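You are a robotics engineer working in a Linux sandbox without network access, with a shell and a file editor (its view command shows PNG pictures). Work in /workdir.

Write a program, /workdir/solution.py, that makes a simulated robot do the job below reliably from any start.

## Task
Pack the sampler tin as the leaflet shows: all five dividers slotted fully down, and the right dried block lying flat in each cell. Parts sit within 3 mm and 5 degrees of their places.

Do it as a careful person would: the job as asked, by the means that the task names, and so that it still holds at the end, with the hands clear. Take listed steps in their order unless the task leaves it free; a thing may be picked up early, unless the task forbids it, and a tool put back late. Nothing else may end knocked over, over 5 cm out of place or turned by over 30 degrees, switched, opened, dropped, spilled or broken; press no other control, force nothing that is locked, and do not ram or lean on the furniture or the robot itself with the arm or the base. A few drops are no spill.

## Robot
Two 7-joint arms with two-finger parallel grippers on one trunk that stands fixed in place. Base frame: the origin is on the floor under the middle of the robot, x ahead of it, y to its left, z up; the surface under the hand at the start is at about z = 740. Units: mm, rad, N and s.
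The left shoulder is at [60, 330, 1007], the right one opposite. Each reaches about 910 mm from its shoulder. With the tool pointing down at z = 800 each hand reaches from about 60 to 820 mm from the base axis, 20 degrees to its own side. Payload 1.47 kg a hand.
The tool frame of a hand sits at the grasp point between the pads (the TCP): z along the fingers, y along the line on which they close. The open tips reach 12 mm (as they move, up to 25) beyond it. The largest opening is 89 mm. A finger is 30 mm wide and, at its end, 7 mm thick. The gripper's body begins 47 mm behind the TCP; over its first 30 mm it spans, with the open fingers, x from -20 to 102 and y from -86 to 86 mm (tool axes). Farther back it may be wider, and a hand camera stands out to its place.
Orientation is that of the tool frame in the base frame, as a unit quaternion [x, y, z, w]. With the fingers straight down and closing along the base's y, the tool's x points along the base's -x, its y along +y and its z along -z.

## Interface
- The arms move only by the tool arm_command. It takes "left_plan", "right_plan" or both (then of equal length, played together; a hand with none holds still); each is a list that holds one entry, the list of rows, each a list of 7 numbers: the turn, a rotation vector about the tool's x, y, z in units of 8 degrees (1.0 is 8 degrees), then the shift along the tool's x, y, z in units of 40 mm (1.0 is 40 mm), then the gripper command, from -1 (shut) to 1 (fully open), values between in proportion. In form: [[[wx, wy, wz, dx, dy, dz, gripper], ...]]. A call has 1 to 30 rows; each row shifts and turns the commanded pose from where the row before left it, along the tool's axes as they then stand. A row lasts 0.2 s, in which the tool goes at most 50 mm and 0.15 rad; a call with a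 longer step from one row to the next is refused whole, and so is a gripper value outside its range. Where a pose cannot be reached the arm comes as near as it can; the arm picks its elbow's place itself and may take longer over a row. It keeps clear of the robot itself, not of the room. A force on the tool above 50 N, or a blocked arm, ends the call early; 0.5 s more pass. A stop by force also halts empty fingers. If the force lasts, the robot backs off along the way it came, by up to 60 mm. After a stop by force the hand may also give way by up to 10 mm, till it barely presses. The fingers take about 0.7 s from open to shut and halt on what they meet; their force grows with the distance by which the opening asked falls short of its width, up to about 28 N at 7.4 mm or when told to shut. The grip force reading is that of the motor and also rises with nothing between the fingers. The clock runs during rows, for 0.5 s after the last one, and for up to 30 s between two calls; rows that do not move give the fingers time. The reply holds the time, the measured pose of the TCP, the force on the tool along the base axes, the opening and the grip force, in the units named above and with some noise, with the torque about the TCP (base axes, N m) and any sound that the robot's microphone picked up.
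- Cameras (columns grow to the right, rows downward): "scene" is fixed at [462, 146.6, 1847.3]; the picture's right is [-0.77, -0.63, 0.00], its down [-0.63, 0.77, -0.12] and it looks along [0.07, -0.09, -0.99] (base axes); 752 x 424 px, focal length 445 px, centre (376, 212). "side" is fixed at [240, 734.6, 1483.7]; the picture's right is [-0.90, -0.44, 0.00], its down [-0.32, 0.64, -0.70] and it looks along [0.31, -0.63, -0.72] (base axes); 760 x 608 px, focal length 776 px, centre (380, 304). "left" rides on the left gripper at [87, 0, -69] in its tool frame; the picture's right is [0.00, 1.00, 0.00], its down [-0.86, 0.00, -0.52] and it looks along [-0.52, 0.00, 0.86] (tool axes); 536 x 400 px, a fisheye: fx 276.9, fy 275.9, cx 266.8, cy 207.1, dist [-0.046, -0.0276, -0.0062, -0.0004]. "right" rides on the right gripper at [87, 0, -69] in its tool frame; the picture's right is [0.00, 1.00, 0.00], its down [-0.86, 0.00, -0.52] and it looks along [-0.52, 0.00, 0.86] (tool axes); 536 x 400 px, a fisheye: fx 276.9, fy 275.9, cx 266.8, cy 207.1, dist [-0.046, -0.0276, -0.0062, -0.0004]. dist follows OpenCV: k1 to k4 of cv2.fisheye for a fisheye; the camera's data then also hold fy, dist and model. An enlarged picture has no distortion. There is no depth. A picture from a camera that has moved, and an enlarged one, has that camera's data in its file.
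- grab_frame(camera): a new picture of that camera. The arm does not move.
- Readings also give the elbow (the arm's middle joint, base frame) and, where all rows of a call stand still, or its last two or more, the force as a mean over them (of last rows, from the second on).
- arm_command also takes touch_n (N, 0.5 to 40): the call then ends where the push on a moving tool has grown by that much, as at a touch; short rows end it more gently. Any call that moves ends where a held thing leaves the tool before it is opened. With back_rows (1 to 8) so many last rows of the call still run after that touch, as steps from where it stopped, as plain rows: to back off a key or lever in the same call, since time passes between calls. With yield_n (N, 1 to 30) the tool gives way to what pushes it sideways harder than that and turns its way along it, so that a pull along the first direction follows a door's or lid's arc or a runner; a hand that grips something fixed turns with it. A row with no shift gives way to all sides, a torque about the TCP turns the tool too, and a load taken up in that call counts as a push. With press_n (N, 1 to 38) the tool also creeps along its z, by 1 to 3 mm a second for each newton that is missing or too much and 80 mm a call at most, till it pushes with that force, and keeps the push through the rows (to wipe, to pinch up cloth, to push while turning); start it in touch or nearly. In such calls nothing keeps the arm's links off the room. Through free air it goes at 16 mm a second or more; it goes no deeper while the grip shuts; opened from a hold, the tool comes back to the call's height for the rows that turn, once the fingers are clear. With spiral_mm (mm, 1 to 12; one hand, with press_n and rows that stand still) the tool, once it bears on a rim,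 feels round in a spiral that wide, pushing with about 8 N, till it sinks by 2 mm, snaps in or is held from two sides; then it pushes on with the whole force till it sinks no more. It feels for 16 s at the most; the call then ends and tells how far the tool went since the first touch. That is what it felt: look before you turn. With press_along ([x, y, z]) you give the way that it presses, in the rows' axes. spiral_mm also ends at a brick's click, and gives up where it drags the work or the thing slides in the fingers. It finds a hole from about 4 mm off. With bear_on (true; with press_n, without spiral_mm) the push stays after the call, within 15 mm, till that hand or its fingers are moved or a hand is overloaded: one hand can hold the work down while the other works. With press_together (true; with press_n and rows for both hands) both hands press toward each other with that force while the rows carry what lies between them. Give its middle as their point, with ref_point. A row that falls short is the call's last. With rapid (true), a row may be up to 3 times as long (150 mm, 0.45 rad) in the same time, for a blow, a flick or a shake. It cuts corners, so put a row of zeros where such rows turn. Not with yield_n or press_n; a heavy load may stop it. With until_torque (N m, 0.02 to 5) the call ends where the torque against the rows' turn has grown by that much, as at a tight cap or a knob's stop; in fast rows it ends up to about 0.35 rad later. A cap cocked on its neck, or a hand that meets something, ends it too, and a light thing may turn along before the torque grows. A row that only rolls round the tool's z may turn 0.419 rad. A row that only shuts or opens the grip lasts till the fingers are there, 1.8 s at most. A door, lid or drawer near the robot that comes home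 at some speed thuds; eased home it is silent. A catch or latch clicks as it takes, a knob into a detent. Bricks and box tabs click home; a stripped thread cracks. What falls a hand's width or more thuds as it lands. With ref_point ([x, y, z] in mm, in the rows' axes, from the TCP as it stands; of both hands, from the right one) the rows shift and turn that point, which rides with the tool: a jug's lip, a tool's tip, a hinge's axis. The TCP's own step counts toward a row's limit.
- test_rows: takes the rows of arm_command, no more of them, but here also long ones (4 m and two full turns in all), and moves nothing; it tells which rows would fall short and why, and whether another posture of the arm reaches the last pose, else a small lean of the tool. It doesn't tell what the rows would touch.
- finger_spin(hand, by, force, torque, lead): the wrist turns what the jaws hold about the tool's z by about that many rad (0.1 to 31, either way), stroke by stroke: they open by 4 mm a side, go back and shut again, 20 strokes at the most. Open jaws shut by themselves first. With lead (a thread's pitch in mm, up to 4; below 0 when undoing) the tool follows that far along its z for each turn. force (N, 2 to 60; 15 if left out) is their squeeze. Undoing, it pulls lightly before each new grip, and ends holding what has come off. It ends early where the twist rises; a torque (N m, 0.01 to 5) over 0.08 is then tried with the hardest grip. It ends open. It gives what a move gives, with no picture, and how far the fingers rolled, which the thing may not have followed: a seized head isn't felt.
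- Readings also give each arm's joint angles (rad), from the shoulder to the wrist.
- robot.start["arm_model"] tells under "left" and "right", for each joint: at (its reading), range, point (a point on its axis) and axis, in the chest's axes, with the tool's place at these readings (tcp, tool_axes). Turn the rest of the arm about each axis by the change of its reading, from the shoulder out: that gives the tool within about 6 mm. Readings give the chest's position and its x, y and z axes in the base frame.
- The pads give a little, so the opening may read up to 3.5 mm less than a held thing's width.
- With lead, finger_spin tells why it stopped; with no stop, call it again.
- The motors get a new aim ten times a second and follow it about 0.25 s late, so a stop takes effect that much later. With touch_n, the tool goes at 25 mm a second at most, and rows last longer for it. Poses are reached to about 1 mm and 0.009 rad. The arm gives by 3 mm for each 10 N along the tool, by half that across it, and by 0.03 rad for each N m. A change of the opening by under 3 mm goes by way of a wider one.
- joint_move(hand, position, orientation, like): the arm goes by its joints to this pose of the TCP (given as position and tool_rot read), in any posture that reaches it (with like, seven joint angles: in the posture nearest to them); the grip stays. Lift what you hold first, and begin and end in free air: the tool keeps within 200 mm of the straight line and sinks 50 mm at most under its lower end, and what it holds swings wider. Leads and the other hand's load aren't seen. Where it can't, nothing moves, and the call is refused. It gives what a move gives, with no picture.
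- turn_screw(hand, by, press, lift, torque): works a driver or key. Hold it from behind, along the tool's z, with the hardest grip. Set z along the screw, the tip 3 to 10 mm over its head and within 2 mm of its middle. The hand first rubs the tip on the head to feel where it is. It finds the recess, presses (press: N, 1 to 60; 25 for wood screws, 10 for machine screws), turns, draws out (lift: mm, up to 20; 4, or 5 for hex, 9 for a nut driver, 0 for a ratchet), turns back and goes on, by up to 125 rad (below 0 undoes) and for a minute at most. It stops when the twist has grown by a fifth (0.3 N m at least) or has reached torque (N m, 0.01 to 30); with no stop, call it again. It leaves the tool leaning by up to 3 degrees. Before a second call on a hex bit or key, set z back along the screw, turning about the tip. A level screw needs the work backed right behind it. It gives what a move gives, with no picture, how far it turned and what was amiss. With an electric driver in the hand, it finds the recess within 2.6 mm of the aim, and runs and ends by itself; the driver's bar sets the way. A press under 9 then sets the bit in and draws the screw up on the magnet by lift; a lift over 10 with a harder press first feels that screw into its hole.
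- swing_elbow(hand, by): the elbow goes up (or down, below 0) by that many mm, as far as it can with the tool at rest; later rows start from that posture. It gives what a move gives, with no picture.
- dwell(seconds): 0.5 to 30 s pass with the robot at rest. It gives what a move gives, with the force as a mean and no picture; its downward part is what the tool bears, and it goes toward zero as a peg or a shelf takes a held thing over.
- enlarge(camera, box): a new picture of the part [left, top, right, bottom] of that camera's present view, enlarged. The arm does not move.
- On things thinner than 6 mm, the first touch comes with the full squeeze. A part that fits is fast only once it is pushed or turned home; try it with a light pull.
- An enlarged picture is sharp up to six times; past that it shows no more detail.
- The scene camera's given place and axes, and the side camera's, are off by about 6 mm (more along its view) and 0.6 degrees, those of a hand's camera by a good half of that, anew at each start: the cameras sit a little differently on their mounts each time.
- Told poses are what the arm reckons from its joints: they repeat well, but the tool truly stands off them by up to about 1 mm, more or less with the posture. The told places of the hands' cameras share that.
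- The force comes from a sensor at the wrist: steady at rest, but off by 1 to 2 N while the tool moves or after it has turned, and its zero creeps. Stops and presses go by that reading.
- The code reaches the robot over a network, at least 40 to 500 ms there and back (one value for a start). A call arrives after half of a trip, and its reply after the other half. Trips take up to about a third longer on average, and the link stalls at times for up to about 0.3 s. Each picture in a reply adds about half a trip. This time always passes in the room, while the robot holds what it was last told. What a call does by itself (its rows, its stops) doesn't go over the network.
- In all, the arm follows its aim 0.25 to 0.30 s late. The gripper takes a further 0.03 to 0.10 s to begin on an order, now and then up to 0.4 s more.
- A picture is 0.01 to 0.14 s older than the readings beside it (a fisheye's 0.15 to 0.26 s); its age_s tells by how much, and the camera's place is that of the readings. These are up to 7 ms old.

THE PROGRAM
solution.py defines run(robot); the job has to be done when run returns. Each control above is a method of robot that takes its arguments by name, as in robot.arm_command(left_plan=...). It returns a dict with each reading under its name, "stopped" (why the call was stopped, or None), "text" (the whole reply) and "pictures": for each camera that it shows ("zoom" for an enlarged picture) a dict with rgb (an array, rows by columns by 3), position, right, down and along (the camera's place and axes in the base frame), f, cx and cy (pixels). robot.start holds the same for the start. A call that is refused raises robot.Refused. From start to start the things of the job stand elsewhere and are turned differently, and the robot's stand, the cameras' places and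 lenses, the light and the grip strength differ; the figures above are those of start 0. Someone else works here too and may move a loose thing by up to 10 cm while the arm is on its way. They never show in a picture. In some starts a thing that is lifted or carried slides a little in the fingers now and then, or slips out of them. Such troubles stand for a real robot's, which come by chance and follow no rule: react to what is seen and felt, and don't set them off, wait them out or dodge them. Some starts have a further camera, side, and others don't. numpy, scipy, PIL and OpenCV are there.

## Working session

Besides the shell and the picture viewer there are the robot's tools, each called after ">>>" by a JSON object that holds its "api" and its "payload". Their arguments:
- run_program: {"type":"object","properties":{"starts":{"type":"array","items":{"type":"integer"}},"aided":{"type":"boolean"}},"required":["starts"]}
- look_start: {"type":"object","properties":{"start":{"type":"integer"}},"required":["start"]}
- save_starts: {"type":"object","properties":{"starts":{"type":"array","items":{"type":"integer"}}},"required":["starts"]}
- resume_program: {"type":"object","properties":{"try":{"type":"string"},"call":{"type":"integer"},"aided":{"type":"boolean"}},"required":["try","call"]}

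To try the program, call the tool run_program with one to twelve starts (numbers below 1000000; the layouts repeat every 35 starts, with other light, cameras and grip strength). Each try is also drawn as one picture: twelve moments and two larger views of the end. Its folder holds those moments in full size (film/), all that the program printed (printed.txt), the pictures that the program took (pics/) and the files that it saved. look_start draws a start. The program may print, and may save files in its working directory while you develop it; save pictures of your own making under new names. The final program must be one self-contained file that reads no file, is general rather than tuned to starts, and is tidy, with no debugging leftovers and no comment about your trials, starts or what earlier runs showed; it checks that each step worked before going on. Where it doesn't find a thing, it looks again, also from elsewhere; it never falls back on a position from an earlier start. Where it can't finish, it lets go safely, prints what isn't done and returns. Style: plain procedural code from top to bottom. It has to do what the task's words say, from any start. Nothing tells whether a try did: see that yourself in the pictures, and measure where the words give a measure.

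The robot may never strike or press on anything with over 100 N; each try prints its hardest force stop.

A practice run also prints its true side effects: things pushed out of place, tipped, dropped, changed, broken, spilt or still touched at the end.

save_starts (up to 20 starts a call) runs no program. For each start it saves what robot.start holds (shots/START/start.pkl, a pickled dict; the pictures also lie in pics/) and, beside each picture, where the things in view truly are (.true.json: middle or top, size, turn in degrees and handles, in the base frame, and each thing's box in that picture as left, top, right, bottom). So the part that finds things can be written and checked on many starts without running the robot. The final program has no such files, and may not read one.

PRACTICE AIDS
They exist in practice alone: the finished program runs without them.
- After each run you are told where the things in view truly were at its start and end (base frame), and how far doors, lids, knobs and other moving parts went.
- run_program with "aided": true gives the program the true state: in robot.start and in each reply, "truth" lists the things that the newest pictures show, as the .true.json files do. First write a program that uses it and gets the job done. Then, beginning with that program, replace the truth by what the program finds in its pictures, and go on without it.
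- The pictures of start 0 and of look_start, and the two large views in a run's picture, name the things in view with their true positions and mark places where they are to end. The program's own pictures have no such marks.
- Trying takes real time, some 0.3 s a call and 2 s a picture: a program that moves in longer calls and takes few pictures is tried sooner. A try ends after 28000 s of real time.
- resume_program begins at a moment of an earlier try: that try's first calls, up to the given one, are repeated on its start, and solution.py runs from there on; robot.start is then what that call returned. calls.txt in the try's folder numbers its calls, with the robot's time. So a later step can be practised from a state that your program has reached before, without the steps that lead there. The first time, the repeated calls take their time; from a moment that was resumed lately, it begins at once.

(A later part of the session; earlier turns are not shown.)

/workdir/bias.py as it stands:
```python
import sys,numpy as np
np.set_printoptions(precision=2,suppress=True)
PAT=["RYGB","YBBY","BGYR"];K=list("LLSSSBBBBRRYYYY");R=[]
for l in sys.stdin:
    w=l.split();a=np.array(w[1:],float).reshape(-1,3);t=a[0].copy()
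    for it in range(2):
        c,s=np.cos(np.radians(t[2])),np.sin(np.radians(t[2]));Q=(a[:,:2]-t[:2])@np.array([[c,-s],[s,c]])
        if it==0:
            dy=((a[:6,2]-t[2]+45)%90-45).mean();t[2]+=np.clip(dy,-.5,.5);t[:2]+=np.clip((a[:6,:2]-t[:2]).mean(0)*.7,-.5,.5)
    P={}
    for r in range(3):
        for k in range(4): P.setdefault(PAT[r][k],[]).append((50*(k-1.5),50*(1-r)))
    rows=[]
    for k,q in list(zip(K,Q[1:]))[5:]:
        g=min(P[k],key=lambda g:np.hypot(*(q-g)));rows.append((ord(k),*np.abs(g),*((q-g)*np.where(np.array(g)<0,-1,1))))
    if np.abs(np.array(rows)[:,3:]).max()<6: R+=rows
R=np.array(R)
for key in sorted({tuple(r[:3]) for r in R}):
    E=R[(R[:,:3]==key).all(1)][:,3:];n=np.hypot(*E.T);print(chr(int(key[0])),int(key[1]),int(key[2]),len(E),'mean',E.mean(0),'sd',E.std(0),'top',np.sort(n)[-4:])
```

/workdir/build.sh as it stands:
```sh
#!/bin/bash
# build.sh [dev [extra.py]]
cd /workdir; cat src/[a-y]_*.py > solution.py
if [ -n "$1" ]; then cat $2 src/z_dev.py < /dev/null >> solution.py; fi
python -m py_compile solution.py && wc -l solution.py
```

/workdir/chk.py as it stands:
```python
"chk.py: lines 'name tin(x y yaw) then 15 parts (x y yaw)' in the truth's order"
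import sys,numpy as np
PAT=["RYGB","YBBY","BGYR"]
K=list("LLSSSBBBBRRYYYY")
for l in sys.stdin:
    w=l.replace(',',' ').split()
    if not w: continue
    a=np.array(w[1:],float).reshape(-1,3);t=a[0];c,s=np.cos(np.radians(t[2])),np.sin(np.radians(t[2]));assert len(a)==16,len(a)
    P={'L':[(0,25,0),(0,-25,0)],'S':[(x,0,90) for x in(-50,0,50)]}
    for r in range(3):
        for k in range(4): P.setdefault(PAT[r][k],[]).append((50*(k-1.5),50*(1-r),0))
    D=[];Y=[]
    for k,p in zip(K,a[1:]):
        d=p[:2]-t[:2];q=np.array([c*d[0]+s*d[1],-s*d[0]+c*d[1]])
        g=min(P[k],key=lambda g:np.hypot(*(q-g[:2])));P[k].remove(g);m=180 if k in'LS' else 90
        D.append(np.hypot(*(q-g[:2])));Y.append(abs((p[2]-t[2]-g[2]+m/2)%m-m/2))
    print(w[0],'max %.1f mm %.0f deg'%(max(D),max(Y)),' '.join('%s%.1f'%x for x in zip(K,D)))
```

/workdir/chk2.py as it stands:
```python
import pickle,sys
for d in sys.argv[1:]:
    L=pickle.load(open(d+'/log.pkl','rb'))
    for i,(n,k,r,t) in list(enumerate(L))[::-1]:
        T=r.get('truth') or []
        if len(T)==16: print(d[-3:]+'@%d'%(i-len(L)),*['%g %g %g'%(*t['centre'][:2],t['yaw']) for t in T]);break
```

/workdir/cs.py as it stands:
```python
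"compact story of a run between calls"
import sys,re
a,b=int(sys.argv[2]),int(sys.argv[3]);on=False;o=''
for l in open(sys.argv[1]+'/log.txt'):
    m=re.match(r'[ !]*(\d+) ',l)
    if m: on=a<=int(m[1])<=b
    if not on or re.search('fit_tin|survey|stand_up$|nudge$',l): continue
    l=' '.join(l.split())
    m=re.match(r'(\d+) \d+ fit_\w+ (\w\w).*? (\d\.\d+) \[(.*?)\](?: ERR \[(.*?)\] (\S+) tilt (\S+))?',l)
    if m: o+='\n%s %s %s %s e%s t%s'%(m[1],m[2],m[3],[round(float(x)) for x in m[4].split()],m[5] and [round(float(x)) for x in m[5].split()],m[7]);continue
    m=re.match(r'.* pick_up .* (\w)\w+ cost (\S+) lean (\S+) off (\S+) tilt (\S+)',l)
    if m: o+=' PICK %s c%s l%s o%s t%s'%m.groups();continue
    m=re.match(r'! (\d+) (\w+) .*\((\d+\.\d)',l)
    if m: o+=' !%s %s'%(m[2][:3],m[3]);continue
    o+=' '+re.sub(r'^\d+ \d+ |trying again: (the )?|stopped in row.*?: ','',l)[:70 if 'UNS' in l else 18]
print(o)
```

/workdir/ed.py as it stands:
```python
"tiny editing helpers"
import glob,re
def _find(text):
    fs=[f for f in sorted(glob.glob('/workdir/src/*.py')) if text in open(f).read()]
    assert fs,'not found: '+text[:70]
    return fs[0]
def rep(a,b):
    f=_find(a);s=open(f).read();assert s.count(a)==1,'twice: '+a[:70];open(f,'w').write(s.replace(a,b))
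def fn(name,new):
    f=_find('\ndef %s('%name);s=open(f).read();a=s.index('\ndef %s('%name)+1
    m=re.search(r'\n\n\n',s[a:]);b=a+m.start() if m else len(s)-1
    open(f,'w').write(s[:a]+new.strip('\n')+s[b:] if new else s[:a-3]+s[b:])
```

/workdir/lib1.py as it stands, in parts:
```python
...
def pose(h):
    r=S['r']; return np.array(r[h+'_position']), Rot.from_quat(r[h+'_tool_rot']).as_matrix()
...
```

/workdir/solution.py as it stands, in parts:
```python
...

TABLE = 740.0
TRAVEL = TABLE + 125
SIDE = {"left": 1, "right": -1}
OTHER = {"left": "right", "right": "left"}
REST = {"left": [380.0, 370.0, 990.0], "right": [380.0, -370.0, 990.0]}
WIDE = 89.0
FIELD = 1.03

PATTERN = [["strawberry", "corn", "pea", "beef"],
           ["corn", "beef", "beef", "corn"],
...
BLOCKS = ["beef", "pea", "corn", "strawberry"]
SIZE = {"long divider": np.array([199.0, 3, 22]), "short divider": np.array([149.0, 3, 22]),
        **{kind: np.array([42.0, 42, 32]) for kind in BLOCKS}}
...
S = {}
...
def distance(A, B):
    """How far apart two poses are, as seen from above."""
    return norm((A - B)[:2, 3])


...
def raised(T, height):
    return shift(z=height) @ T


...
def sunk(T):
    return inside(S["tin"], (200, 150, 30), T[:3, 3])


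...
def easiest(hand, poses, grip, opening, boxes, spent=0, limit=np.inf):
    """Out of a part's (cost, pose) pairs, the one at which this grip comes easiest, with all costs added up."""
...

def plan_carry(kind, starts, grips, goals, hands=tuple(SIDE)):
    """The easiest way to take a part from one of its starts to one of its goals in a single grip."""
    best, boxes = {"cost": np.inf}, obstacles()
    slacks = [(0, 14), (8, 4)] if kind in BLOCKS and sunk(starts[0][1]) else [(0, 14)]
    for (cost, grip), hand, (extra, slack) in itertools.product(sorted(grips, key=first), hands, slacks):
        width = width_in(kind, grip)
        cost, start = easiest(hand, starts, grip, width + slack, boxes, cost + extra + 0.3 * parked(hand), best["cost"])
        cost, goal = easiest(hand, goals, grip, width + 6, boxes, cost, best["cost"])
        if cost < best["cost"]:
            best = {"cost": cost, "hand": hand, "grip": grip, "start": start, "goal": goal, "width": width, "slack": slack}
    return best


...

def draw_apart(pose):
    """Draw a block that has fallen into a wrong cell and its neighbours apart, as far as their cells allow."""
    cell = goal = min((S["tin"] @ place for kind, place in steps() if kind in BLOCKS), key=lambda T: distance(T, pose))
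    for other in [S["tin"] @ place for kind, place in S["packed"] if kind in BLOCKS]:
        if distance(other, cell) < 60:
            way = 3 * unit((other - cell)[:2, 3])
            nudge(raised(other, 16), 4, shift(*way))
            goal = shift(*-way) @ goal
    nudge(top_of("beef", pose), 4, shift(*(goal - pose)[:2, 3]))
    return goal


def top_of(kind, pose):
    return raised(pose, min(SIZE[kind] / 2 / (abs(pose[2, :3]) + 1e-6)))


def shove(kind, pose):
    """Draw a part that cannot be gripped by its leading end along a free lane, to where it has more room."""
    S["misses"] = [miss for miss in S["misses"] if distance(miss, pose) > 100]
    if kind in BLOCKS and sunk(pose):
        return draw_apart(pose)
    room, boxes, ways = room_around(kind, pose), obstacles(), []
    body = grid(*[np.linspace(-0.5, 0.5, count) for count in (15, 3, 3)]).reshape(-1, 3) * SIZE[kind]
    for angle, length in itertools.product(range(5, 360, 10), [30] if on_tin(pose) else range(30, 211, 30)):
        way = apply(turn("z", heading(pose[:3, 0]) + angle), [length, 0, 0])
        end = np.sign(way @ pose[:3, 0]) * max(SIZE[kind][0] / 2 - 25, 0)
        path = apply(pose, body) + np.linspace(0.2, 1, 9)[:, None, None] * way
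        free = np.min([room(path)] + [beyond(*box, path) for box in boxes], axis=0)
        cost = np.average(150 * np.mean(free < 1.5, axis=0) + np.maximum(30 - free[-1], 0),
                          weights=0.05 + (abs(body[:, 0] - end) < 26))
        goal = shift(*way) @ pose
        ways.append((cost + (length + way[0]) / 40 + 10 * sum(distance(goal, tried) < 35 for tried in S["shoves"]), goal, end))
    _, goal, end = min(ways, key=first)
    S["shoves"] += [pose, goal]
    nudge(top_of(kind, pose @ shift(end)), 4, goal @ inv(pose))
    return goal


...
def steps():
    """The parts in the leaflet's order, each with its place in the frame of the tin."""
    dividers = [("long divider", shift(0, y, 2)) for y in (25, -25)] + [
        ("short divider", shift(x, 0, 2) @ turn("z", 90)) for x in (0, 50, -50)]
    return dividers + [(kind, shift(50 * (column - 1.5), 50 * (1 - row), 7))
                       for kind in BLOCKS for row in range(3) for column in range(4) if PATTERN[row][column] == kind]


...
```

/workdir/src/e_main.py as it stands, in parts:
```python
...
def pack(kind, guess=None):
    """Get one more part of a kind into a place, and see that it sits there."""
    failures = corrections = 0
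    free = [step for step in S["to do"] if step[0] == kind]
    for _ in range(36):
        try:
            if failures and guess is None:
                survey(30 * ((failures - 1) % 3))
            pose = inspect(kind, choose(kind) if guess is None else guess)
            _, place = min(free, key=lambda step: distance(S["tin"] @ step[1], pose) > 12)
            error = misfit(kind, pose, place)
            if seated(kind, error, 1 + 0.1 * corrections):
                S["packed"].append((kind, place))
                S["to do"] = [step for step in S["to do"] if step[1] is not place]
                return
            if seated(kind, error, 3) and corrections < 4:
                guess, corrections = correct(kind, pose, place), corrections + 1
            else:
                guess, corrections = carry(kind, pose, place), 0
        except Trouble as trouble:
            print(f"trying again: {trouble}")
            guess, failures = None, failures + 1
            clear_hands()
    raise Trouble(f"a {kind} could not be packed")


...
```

>>> {"api": "run_program", "payload": {"starts": [123,89,107,113,117,121], "aided": true}}

```text
start 123: the program ran to its end; ended at 1915 s after 1556 calls; force stops 0; side effects: none; picture: runs/026_start123/film.png
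truly, at the start (base frame, mm): sampler tin middle [579.0, 76.0, 758.0], turned -5.0 degrees; long divider middle [553.0, 330.0, 758.0], turned -64.0 degrees; long divider middle [593.0, 350.0, 758.0], turned -64.0 degrees; short divider middle [634.0, 370.0, 758.0], turned -64.0 degrees; short divider middle [674.0, 390.0, 758.0], turned -64.0 degrees; short divider middle [715.0, 409.0, 758.0], turned -64.0 degrees; dried beef block middle [567.0, -65.0, 765.0], turned 95.0 degrees; dried beef block middle [556.0, -196.0, 771.0], turned -85.0 degrees; dried beef block middle [561.0, -267.0, 771.0], turned -90.0 degrees; dried beef block middle [565.0, -339.0, 771.0], turned -85.0 degrees; dried strawberry block middle [626.0, -119.0, 771.0], turned -88.0 degrees; dried strawberry block middle [630.0, -191.0, 771.0], turned -87.0 degrees; dried corn block middle [634.0, -263.0, 771.0], turned -83.0 degrees; dried corn block middle [639.0, -335.0, 771.0], turned -90.0 degrees; dried corn block middle [699.0, -115.0, 771.0], turned -89.0 degrees; dried corn block middle [704.0, -186.0, 771.0], turned -90.0 degrees
truly, at the end (base frame, mm): sampler tin middle [580.0, 76.0, 758.0], turned -5.0 degrees; long divider middle [583.0, 100.0, 760.0], turned -5.0 degrees; long divider middle [578.0, 50.0, 760.0], turned -5.0 degrees; short divider middle [581.0, 75.0, 760.0], turned -95.0 degrees; short divider middle [631.0, 71.0, 760.0], turned -95.0 degrees; short divider middle [531.0, 80.0, 760.0], turned -96.0 degrees; dried beef block middle [607.0, 74.0, 765.0], turned -6.0 degrees; dried beef block middle [501.0, 32.0, 765.0], turned 85.0 degrees; dried beef block middle [660.0, 118.0, 765.0], turned 174.0 degrees; dried beef block middle [556.0, 79.0, 765.0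], turned -5.0 degrees; dried strawberry block middle [510.0, 133.0, 765.0], turned 174.0 degrees; dried strawberry block middle [651.0, 19.0, 765.0], turned 175.0 degrees; dried corn block middle [561.0, 129.0, 765.0], turned 83.0 degrees; dried corn block middle [505.0, 83.0, 765.0], turned -7.0 degrees; dried corn block middle [656.0, 69.0, 765.0], turned 174.0 degrees; dried corn block middle [601.0, 24.0, 765.0], turned 177.0 degrees

start 89: the program ran to its end; ended at 2237 s after 1679 calls; force stops 0; side effects: none; picture: runs/026_start89/film.png
truly, at the start (base frame, mm): sampler tin middle [695.0, 59.0, 758.0], turned -170.0 degrees; long divider middle [596.0, 285.0, 758.0], turned -90.0 degrees; long divider middle [641.0, 285.0, 758.0], turned -90.0 degrees; short divider middle [686.0, 285.0, 758.0], turned -90.0 degrees; short divider middle [731.0, 285.0, 758.0], turned -90.0 degrees; short divider middle [776.0, 285.0, 758.0], turned -90.0 degrees; dried beef block middle [607.0, -160.0, 771.0], turned -97.0 degrees; dried beef block middle [597.0, -232.0, 771.0], turned -97.0 degrees; dried beef block middle [586.0, -303.0, 771.0], turned -102.0 degrees; dried beef block middle [575.0, -374.0, 771.0], turned -97.0 degrees; dried strawberry block middle [681.0, -171.0, 771.0], turned -100.0 degrees; dried strawberry block middle [670.0, -243.0, 771.0], turned -99.0 degrees; dried corn block middle [659.0, -314.0, 771.0], turned -95.0 degrees; dried corn block middle [643.0, -400.0, 771.0], turned 117.0 degrees; dried corn block middle [754.0, -182.0, 771.0], turned -101.0 degrees; dried corn block middle [743.0, -254.0, 771.0], turned -102.0 degrees
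truly, at the end (base frame, mm): sampler tin middle [694.0, 63.0, 758.0], turned -171.0 degrees; long divider middle [690.0, 88.0, 760.0], turned -171.0 degrees; long divider middle [698.0, 39.0, 760.0], turned 9.0 degrees; short divider middle [695.0, 63.0, 760.0], turned 99.0 degrees; short divider middle [744.0, 71.0, 760.0], turned -81.0 degrees; short divider middle [645.0, 55.0, 760.0], turned 100.0 degrees; dried beef block middle [628.0, 3.0, 765.0], turned 9.0 degrees; dried beef block middle [719.0, 67.0, 765.0], turned -171.0 degrees; dried beef block middle [670.0, 60.0, 765.0], turned -171.0 degrees; dried beef block middle [761.0, 125.0, 765.0], turned 99.0 degrees; dried strawberry block middle [776.0, 25.0, 765.0], turned 9.0 degrees; dried strawberry block middle [613.0, 102.0, 765.0], turned 99.0 degrees; dried corn block middle [622.0, 52.0, 765.0], turned -169.0 degrees; dried corn block middle [662.0, 108.0, 765.0], turned -172.0 degrees; dried corn block middle [726.0, 18.0, 765.0], turned -170.0 degrees; dried corn block middle [769.0, 75.0, 765.0], turned 9.0 degrees

start 107: the program ran to its end; ended at 2078 s after 1478 calls; force stops 0; side effects: none; picture: runs/026_start107/film.png
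truly, at the start (base frame, mm): sampler tin middle [605.0, -22.0, 758.0], turned -88.0 degrees; long divider middle [550.0, 232.0, 758.0], turned -89.0 degrees; long divider middle [594.0, 233.0, 758.0], turned -89.0 degrees; short divider middle [639.0, 235.0, 758.0], turned -89.0 degrees; short divider middle [684.0, 236.0, 758.0], turned -89.0 degrees; short divider middle [729.0, 237.0, 758.0], turned -89.0 degrees; dried beef block middle [554.0, -172.0, 763.0], turned 97.0 degrees; dried beef block middle [559.0, -296.0, 771.0], turned -81.0 degrees; dried beef block middle [568.0, -367.0, 771.0], turned -86.0 degrees; dried beef block middle [579.0, -470.0, 771.0], turned -107.0 degrees; dried strawberry block middle [623.0, -215.0, 771.0], turned -84.0 degrees; dried strawberry block middle [632.0, -287.0, 771.0], turned -83.0 degrees; dried corn block middle [641.0, -358.0, 771.0], turned -79.0 degrees; dried corn block middle [651.0, -429.0, 771.0], turned -86.0 degrees; dried corn block middle [696.0, -206.0, 771.0], turned -85.0 degrees; dried corn block middle [706.0, -277.0, 771.0], turned -86.0 degrees
truly, at the end (base frame, mm): sampler tin middle [604.0, -21.0, 758.0], turned -88.0 degrees; long divider middle [629.0, -21.0, 760.0], turned -88.0 degrees; long divider middle [579.0, -22.0, 760.0], turned -88.0 degrees; short divider middle [603.0, -22.0, 760.0], turned 2.0 degrees; short divider middle [606.0, -71.0, 760.0], turned 2.0 degrees; short divider middle [602.0, 29.0, 760.0], turned 2.0 degrees; dried beef block middle [656.0, -96.0, 765.0], turned 2.0 degrees; dried beef block middle [603.0, 3.0, 765.0], turned 92.0 degrees; dried beef block middle [603.0, -46.0, 765.0], turned 2.0 degrees; dried beef block middle [551.0, 53.0, 765.0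], turned -88.0 degrees; dried strawberry block middle [650.0, 56.0, 765.0], turned -178.0 degrees; dried strawberry block middle [556.0, -98.0, 765.0], turned 93.0 degrees; dried corn block middle [654.0, 6.0, 765.0], turned 93.0 degrees; dried corn block middle [601.0, 54.0, 765.0], turned 2.0 degrees; dried corn block middle [606.0, -96.0, 765.0], turned -178.0 degrees; dried corn block middle [554.0, -48.0, 765.0], turned 0.0 degrees

start 113: the program ran to its end; ended at 2100 s after 1669 calls; force stops 0; side effects: none; picture: runs/026_start113/film.png
truly, at the start (base frame, mm): sampler tin middle [656.0, -10.0, 758.0], turned 177.0 degrees; long divider middle [594.0, 251.0, 758.0], turned -96.0 degrees; long divider middle [639.0, 247.0, 758.0], turned -96.0 degrees; short divider middle [684.0, 242.0, 758.0], turned -96.0 degrees; short divider middle [728.0, 237.0, 758.0], turned -96.0 degrees; short divider middle [773.0, 233.0, 758.0], turned -96.0 degrees; dried beef block middle [612.0, -217.0, 771.0], turned -88.0 degrees; dried beef block middle [612.0, -289.0, 771.0], turned -89.0 degrees; dried beef block middle [612.0, -361.0, 771.0], turned -93.0 degrees; dried beef block middle [612.0, -433.0, 771.0], turned -88.0 degrees; dried strawberry block middle [680.0, -228.0, 771.0], turned 96.0 degrees; dried strawberry block middle [686.0, -289.0, 771.0], turned -90.0 degrees; dried corn block middle [686.0, -361.0, 771.0], turned -86.0 degrees; dried corn block middle [686.0, -433.0, 771.0], turned -93.0 degrees; dried corn block middle [760.0, -217.0, 771.0], turned -93.0 degrees; dried corn block middle [760.0, -289.0, 771.0], turned -93.0 degrees
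truly, at the end (base frame, mm): sampler tin middle [660.0, -13.0, 758.0], turned 177.0 degrees; long divider middle [662.0, 12.0, 760.0], turned 177.0 degrees; long divider middle [660.0, -38.0, 760.0], turned -3.0 degrees; short divider middle [611.0, -11.0, 760.0], turned -93.0 degrees; short divider middle [711.0, -15.0, 760.0], turned -92.0 degrees; short divider middle [661.0, -13.0, 760.0], turned 88.0 degrees; dried beef block middle [636.0, -12.0, 765.0], turned -93.0 degrees; dried beef block middle [686.0, -14.0, 765.0], turned 177.0 degrees; dried beef block middle [584.0, -60.0, 765.0], turned -3.0 degrees; dried beef block middle [739.0, 34.0, 765.0], turned -3.0 degrees; dried strawberry block middle [587.0, 40.0, 765.0], turned -2.0 degrees; dried strawberry block middle [733.0, -66.0, 765.0], turned -93.0 degrees; dried corn block middle [585.0, -10.0, 765.0], turned 87.0 degrees; dried corn block middle [638.0, 39.0, 765.0], turned -3.0 degrees; dried corn block middle [684.0, -63.0, 765.0], turned -93.0 degrees; dried corn block middle [736.0, -17.0, 765.0], turned -91.0 degrees

start 117: the program ran to its end; ended at 1990 s after 1350 calls; force stops 0; side effects: none; picture: runs/026_start117/film.png
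truly, at the start (base frame, mm): sampler tin middle [672.0, 83.0, 758.0], turned -24.0 degrees; long divider middle [583.0, 340.0, 758.0], turned -74.0 degrees; long divider middle [626.0, 353.0, 758.0], turned -74.0 degrees; short divider middle [669.0, 365.0, 758.0], turned -74.0 degrees; short divider middle [712.0, 378.0, 758.0], turned -74.0 degrees; short divider middle [755.0, 391.0, 758.0], turned -74.0 degrees; dried beef block middle [612.0, -117.0, 771.0], turned -90.0 degrees; dried beef block middle [610.0, -189.0, 771.0], turned -91.0 degrees; dried beef block middle [607.0, -261.0, 771.0], turned -95.0 degrees; dried beef block middle [605.0, -333.0, 771.0], turned -90.0 degrees; dried strawberry block middle [686.0, -120.0, 771.0], turned -93.0 degrees; dried strawberry block middle [684.0, -192.0, 771.0], turned -92.0 degrees; dried corn block middle [681.0, -264.0, 771.0], turned -88.0 degrees; dried corn block middle [679.0, -336.0, 771.0], turned -95.0 degrees; dried corn block middle [760.0, -122.0, 771.0], turned -95.0 degrees; dried corn block middle [758.0, -194.0, 771.0], turned -95.0 degrees
truly, at the end (base frame, mm): sampler tin middle [673.0, 85.0, 758.0], turned -24.0 degrees; long divider middle [683.0, 108.0, 760.0], turned -24.0 degrees; long divider middle [662.0, 62.0, 760.0], turned -24.0 degrees; short divider middle [673.0, 85.0, 760.0], turned -114.0 degrees; short divider middle [718.0, 65.0, 760.0], turned -114.0 degrees; short divider middle [627.0, 105.0, 760.0], turned 66.0 degrees; dried beef block middle [584.0, 70.0, 765.0], turned -23.0 degrees; dried beef block middle [696.0, 75.0, 765.0], turned -114.0 degrees; dried beef block middle [650.0, 95.0, 765.0], turned -115.0 degrees; dried beef block middle [763.0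, 101.0, 765.0], turned -115.0 degrees; dried strawberry block middle [722.0, 9.0, 765.0], turned 156.0 degrees; dried strawberry block middle [624.0, 162.0, 765.0], turned -114.0 degrees; dried corn block middle [604.0, 116.0, 765.0], turned -114.0 degrees; dried corn block middle [670.0, 140.0, 765.0], turned 66.0 degrees; dried corn block middle [676.0, 29.0, 765.0], turned -22.0 degrees; dried corn block middle [742.0, 53.0, 765.0], turned -24.0 degrees

start 121: the program ran to its end; ended at 1952 s after 1448 calls; force stops 0; side effects: none; picture: runs/026_start121/film.png
truly, at the start (base frame, mm): sampler tin middle [646.0, -36.0, 758.0], turned -122.0 degrees; long divider middle [597.0, 234.0, 758.0], turned -93.0 degrees; long divider middle [642.0, 232.0, 758.0], turned -93.0 degrees; short divider middle [687.0, 230.0, 758.0], turned -93.0 degrees; short divider middle [732.0, 228.0, 758.0], turned -93.0 degrees; short divider middle [777.0, 226.0, 758.0], turned -93.0 degrees; dried beef block middle [612.0, -217.0, 771.0], turned -88.0 degrees; dried beef block middle [612.0, -289.0, 771.0], turned -89.0 degrees; dried beef block middle [612.0, -361.0, 771.0], turned -93.0 degrees; dried beef block middle [612.0, -433.0, 771.0], turned -88.0 degrees; dried strawberry block middle [686.0, -217.0, 771.0], turned -91.0 degrees; dried strawberry block middle [686.0, -289.0, 771.0], turned -90.0 degrees; dried corn block middle [686.0, -361.0, 771.0], turned -86.0 degrees; dried corn block middle [686.0, -433.0, 771.0], turned -93.0 degrees; dried corn block middle [760.0, -217.0, 771.0], turned -93.0 degrees; dried corn block middle [760.0, -289.0, 771.0], turned -93.0 degrees
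truly, at the end (base frame, mm): sampler tin middle [650.0, -37.0, 758.0], turned -123.0 degrees; long divider middle [629.0, -23.0, 760.0], turned 57.0 degrees; long divider middle [671.0, -51.0, 760.0], turned -123.0 degrees; short divider middle [650.0, -37.0, 760.0], turned -33.0 degrees; short divider middle [678.0, 5.0, 760.0], turned -33.0 degrees; short divider middle [622.0, -79.0, 760.0], turned -34.0 degrees; dried beef block middle [649.0, 54.0, 765.0], turned -123.0 degrees; dried beef block middle [664.0, -15.0, 765.0], turned 57.0 degrees; dried beef block middle [651.0, -127.0, 765.0], turned -33.0 degrees; dried beef block middle [637.0, -58.0, 765.0], turned 57.0 degrees; dried strawberry block middle [567.0, -73.0, 765.0], turned -123.0 degrees; dried strawberry block middle [733.0, -1.0, 765.0], turned -123.0 degrees; dried corn block middle [609.0, -100.0, 765.0], turned -31.0 degrees; dried corn block middle [595.0, -30.0, 765.0], turned 58.0 degrees; dried corn block middle [706.0, -42.0, 765.0], turned -33.0 degrees; dried corn block middle [692.0, 26.0, 765.0], turned -34.0 degrees
```

```bash
cd /workdir && python chk2.py runs/026_start* > fin.txt; python chk.py < fin.txt | cut -c1-28; python bias.py < fin.txt; for d in runs/026_start*; do echo "== $d: $(grep -E 'again|shove|stand_up|relay|UNSEATED|not fini|Trace|!!|another way' $d/log.txt | sed -E 's/^[ 0-9!]*//; s/trying again: //; s/stopped in row.*: the held.*/SLIP/; s/UNSEATED (..).*/u\1/; s/SABOTAGE (..).*/X\1/' | cut -c1-40 | tr '\n' ',')"; done
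```

```text
107@-1 max 1.9 mm 2 deg L0.9
113@-1 max 2.1 mm 2 deg L0.7
117@-1 max 1.6 mm 2 deg L0.2
121@-1 max 1.3 mm 2 deg L0.4
123@-1 max 2.1 mm 2 deg L1.2
t89@-1 max 2.2 mm 2 deg L0.3
B 25 0 12 mean [0.06 0.01] sd [0.67 0.74] top [1.12 1.29 1.77 1.79]
B 75 50 12 mean [0.48 0.16] sd [0.64 0.65] top [1.2  1.37 1.61 1.63]
R 75 50 12 mean [0.3  0.06] sd [0.54 0.7 ] top [1.01 1.07 1.35 1.66]
Y 25 50 12 mean [0.05 0.  ] sd [0.68 0.8 ] top [1.14 1.4  1.5  1.7 ]
Y 75 0 12 mean [0.35 0.08] sd [0.77 0.53] top [0.99 1.05 1.66 1.99]
== runs/026_start107: Xlo,ulo,Xsh,ush,stand_up,Xpe,relay,Xco,Xst,Xst,
== runs/026_start113: put_in stopped in row 5 (left hand): it ,Xlo,ulo,SLIP,stand_up,relay,SLIP,the short divider has moved,Xsh,ush,the short divider slipped out,ush,the short divider is not where it was,shove,stand_up,Xbe,Xpe,upe,
== runs/026_start117: relay,relay,Xpe,relay,Xst,relay,upe,
== runs/026_start121: Xlo,ulo,put_in stopped in row 5 (left hand): it ,put_in stopped in row 5 (left hand): it ,Xbe,ube,the beef has moved,relay,Xpe,Xst,ust,relay,relay,
== runs/026_start123: put_in stopped in row 5 (left hand): it ,put_in stopped in row 5 (left hand): it ,ulo,Xbe,Xbe,relay,relay,relay,Xbe,relay,Xbe,Xco,ust,ust,
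== runs/026_start89: Xsh,stand_up,relay,stand_up,relay,Xbe,ube,Xbe,relay,Xpe,relay,Xco,uco,relay,Xst,relay,ust,
```

```bash
cd /workdir && python cs.py runs/026_start123 0 2000 | grep -B1 -A1 relay | cut -c1-170 | head -12; python cs.py runs/026_start121 0 2000 | grep -B1 -A1 relay | cut -c1-170 | tail -4;  python cs.py runs/026_start113 120 900 | cut -c1-230 | head -24
```

```text
480 be 1.0 [565, -340, 770] e[0, 0, -1] t0.5/0 PICK r c0.5 l0 o0 t0 close_on 40.3 9.1 SABOTAGE beef 0.81
544 be 0.98 [557, -24, 770] e[0, 0, 1] t44.6/45 relay PICK r c4.6 l20 o0 t25 close_on 40.3 9.2
578 be 1.0 [350, -1, 756] e[0, 0, 0] t0.9/0 PICK r c0.6 l0 o0 t0 close_on 40.3 9.0
609 be 0.89 [556, 78, 765] e[0, 0, 0] t1.1/0 SEATED beef [ 0.4 
621 be 0.94 [564, -78, 765] e[0, 0, 0] t51.8/52 relay PICK r c20.1 l90 o0 t38 close_on 30.7 10.0 !set 797.5
648 be 0.98 [350, -1, 760] e[0, 0, -1] t89.2/90 relay PICK l c6.6 l70 o0 t19 close_on 40.3 9.2
682 be 1.0 [342, -8, 756] e[0, 0, 0] t1.1/0 PICK l c0.6 l0 o0 t0 close_on 40.3 8.9 SABOTAGE beef 0.98
744 be 0.95 [549, 30, 770] e[1, 1, 0] t89.8/90 relay PICK l c5.3 l70 o0 t20 close_on 40.3 9.3
771 be 1.0 [357, -7, 756] e[0, 1, 0] t1.1/180 PICK l c0.6 l0 o0 t0 close_on 40.3 8.9
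1093 st 0.98 [686, -217, 771] e[0, 0, 0] t0.6/0 PICK r c1.8 l0 o0 t0 close_on 39.6 6.0 SABOTAGE strawberr
1155 st 0.96 [566, -71, 781] e[0, -1, 1] t88.0/92 UNSEATED strawberry [ 2.1 2.3 15.2 -80.6 44.7 6.8] relay PICK l c20.8 l90 o0 t24 close_on 30.4 6.8
1186 st 0.98 [430, 0, 761] e[1, -1, 0] t89.6/90 relay PICK l c5.6 l70 o0 t20 close_on 40.0 5.6
1215 st 0.98 [436, 6, 756] e[0, -1, 0] t1.2/0 PICK l c1.8 l0 o0 t0 close_on 40.0 4.7

125 lo 0.95 [660, 16, 761] e[2, 1, 1] t0.1/0 SEATED long divide
134 lo 0.94 [640, 248, 758] e[1, 1, 0] t0.1/0 PICK l c0.3 l5 o0 t5 close_on 2.7 24.3 SABOTAGE long divi
193 lo 0.97 [663, -26, 771] e[1, 0, 0] t6.4/7 UNSEATED long divider [ 4.7 8.5 10.9 -0.1 -6.4 -3.2] PICK l c0.3 l5 o0 t11 close_on 2.7 24.9
225 lo 0.94 [659, -34, 761] e[1, 1, 1] t0.2/0 SEATED long divide
234 sh 0.98 [684, 243, 756] e[0, 1, -2] t0.1/0 PICK l c0.3 l0 o0 t0 close_on 2.7 25.3 !pic 864.9 the held thing lef
290 sh 0.75 [710, 239, 755] e[0, 1, -1] t90.0/90 relay PICK l c28.7 l90 o60 t0 !pic 780.1 close_on 24.8 27.6 !pic 787.2 the held thing lef !set 786.1
348 sh 0.36 [712, 239, 772] e[4, 1, 16] t20.2/90
357 sh 0.48 [720, 247, 767] e[-1, 9, 9] t10.5/0
366 sh 0.7 [722, 239, 755] e[2, 1, -3] t0.4/0 PICK l c0.6 l0 o0 t0 short divider has 
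414 sh 0.97 [767, 233, 756] e[1, 1, -2] t0.1/0 PICK l c2.2 l0 o0 t3 close_on 2.7 24.8 SABOTAGE short div
473 sh 0.97 [664, -10, 770] e[2, 2, 0] t5.0/7 UNSEATED short divider [-0.1 -3.7 9.5 -0.4 -4.9 -7.5] PICK r c0.6 l0 o0 t5 close_on 2.7 24.6 short divider slip
532 sh 0.97 [663, -9, 768] e[0, 2, 0] t5.2/6 UNSEATED short divider [ 0.4 -2.5 7.7 -0.3 -5.1 -5.2] PICK l c0.6 l5 o0 t0 close_on 2.7 25.6 !put 790.1
569 sh 0.99 [661, -11, 761] e[1, 0, 1] t0.0/0 SEATED short divid
587 sh 0.49 [720, 247, 768] e[-1, 9, 10] t10.1/0
596 sh 0.43 [718, 227, 764] e[-3, -11, 6] t10.5/0 short divider is n
650 sh 0.69 [722, 239, 756] e[1, 1, -2] t0.0/0 PICK l c3.2 l10 o0 t10 !pic 785.8 close_on 2.7 24.7
684 sh 1.0 [712, -14, 760] e[0, 0, 0] t0.1/2 SEATED short divid
693 sh 0.87 [706, 239, 755] e[1, 1, -1] t90.0/90 shove !nud 782.9
708 sh 0.85 [680, 239, 755] e[0, 1, -1] t90.0/90 PICK l c0.3 l90 o42 t0 !pic 779.9 close_on 21.9 15.0 close_on 2.7 24.4
758 sh 1.0 [611, -11, 758] e[0, 0, -2] t0.1/0 SEATED short divid review
767 lo 0.91 [662, 11, 760] e[0, -1, 0] t0.1/0 SEATED long divide
776 lo 0.91 [659, -39, 760] e[-1, -1, 0] t0.1/0 SEATED long divide
785 sh 1.0 [660, -13, 759] e[0, 0, -1] t0.0/1 SEATED short divid
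```

```bash
cd /workdir && python - <<'E'
from ed import *
rep('''TABLE = 740.0
TRAVEL = TABLE + 125
''','''TABLE = 740.0
TRAVEL = TABLE + 125  # the height at which a hand crosses the table
''')
rep('WIDE = 89.0\nFIELD = 1.03\n\n','WIDE = 89.0  # the largest opening\nFIELD = 1.03  # how far from its axis a camera sees, in rad\n\n# The cells as the leaflet shows them, each row running along the tin\'s length.\n')
rep('\nS = {}\n','\n# What is known so far about the robot, the things and the job; run fills it in.\nS = {}\n')
rep('''def top_of(kind, pose):
    return raised(pose, min(SIZE[kind] / 2 / (abs(pose[2, :3]) + 1e-6)))


''','')
rep('''def draw_apart(pose):
''','''def top_of(kind, pose):
    return raised(pose, min(SIZE[kind] / 2 / (abs(pose[2, :3]) + 1e-6)))


def draw_apart(kind, pose):
''')
rep('''min((S["tin"] @ place for kind, place in steps() if kind in BLOCKS), key=lambda T: distance(T, pose))
    for other in [S["tin"] @ place for kind, place in S["packed"] if kind in BLOCKS]:''','''min((S["tin"] @ place for name, place in steps() if name in BLOCKS), key=lambda T: distance(T, pose))
    for other in [S["tin"] @ place for name, place in S["packed"] if name in BLOCKS]:''')
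rep('top_of("beef", pose)','top_of(kind, pose)')
rep('return draw_apart(pose)','return draw_apart(kind, pose)')
rep('''def plan_carry(kind, starts, grips, goals, hands=tuple(SIDE)):
    """The easiest way to take a part from one of its starts to one of its goals in a single grip."""''','''def plan_carry(kind, sources, grips, goals, hands=tuple(SIDE)):
    """The easiest way to take a part from one of the source poses to one of the goals in a single grip."""''')
rep('sunk(starts[0][1])','sunk(sources[0][1])')
rep('easiest(hand, starts, grip','easiest(hand, sources, grip')
E
./build.sh; cp -r src src_026; python - <<'E'
import ast,re,builtins,symtable
s=open('/workdir/solution.py').read();t=ast.parse(s)
top=[n.name for n in t.body if isinstance(n,(ast.FunctionDef,ast.ClassDef))]+[x.id for n in t.body if isinstance(n,ast.Assign) for x in n.targets]+[a.asname or a.name for n in t.body if isinstance(n,(ast.Import,ast.ImportFrom)) for a in n.names]
used={n.id for n in ast.walk(t) if isinstance(n,ast.Name) and isinstance(n.ctx,ast.Load)}
print('unused',[n for n in top if n not in used],'dups',{n for n in top if top.count(n)>1})
for f in ast.walk(t):
    if isinstance(f,ast.FunctionDef):
        u={n.id for n in ast.walk(f) if isinstance(n,ast.Name) and isinstance(n.ctx,ast.Load)}
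        d={a.arg for a in f.args.args}|{n.id for n in ast.walk(f) if isinstance(n,ast.Name) and isinstance(n.ctx,ast.Store)}
        if d-u-{'_'}: print(f.name,d-u-{'_'})
def walk(tb):
    for y in tb.get_symbols():
        if y.is_global() and y.get_name() not in top and not hasattr(builtins,y.get_name()): print('undefined',tb.get_name(),y.get_name())
    for c in tb.get_children(): walk(c)
walk(symtable.symtable(s,'s','exec'))
print(max(map(len,s.splitlines())),re.findall(r'.*(?:truth|open\(|pickle|SABO|imwrite).*',s));print(*re.findall(r'print\(.*',s),sep='\n')
E
rm -rf runs/*/pics; md5sum solution.py
```

```text
1282 solution.py
unused ['run'] dups set()
undefined top kind
128 []
print(f"going another way: {trouble}")
print(f"the {hand} hand is not clear yet: {trouble}")
print(f"trying again: {trouble}")
print(f"looking again: {trouble}")
print(f"not finished: {trouble}; not in place: {', '.join(kind for kind, _ in S['to do'])}")
9b50fe104d972d483553dad4a7873452  solution.py
```

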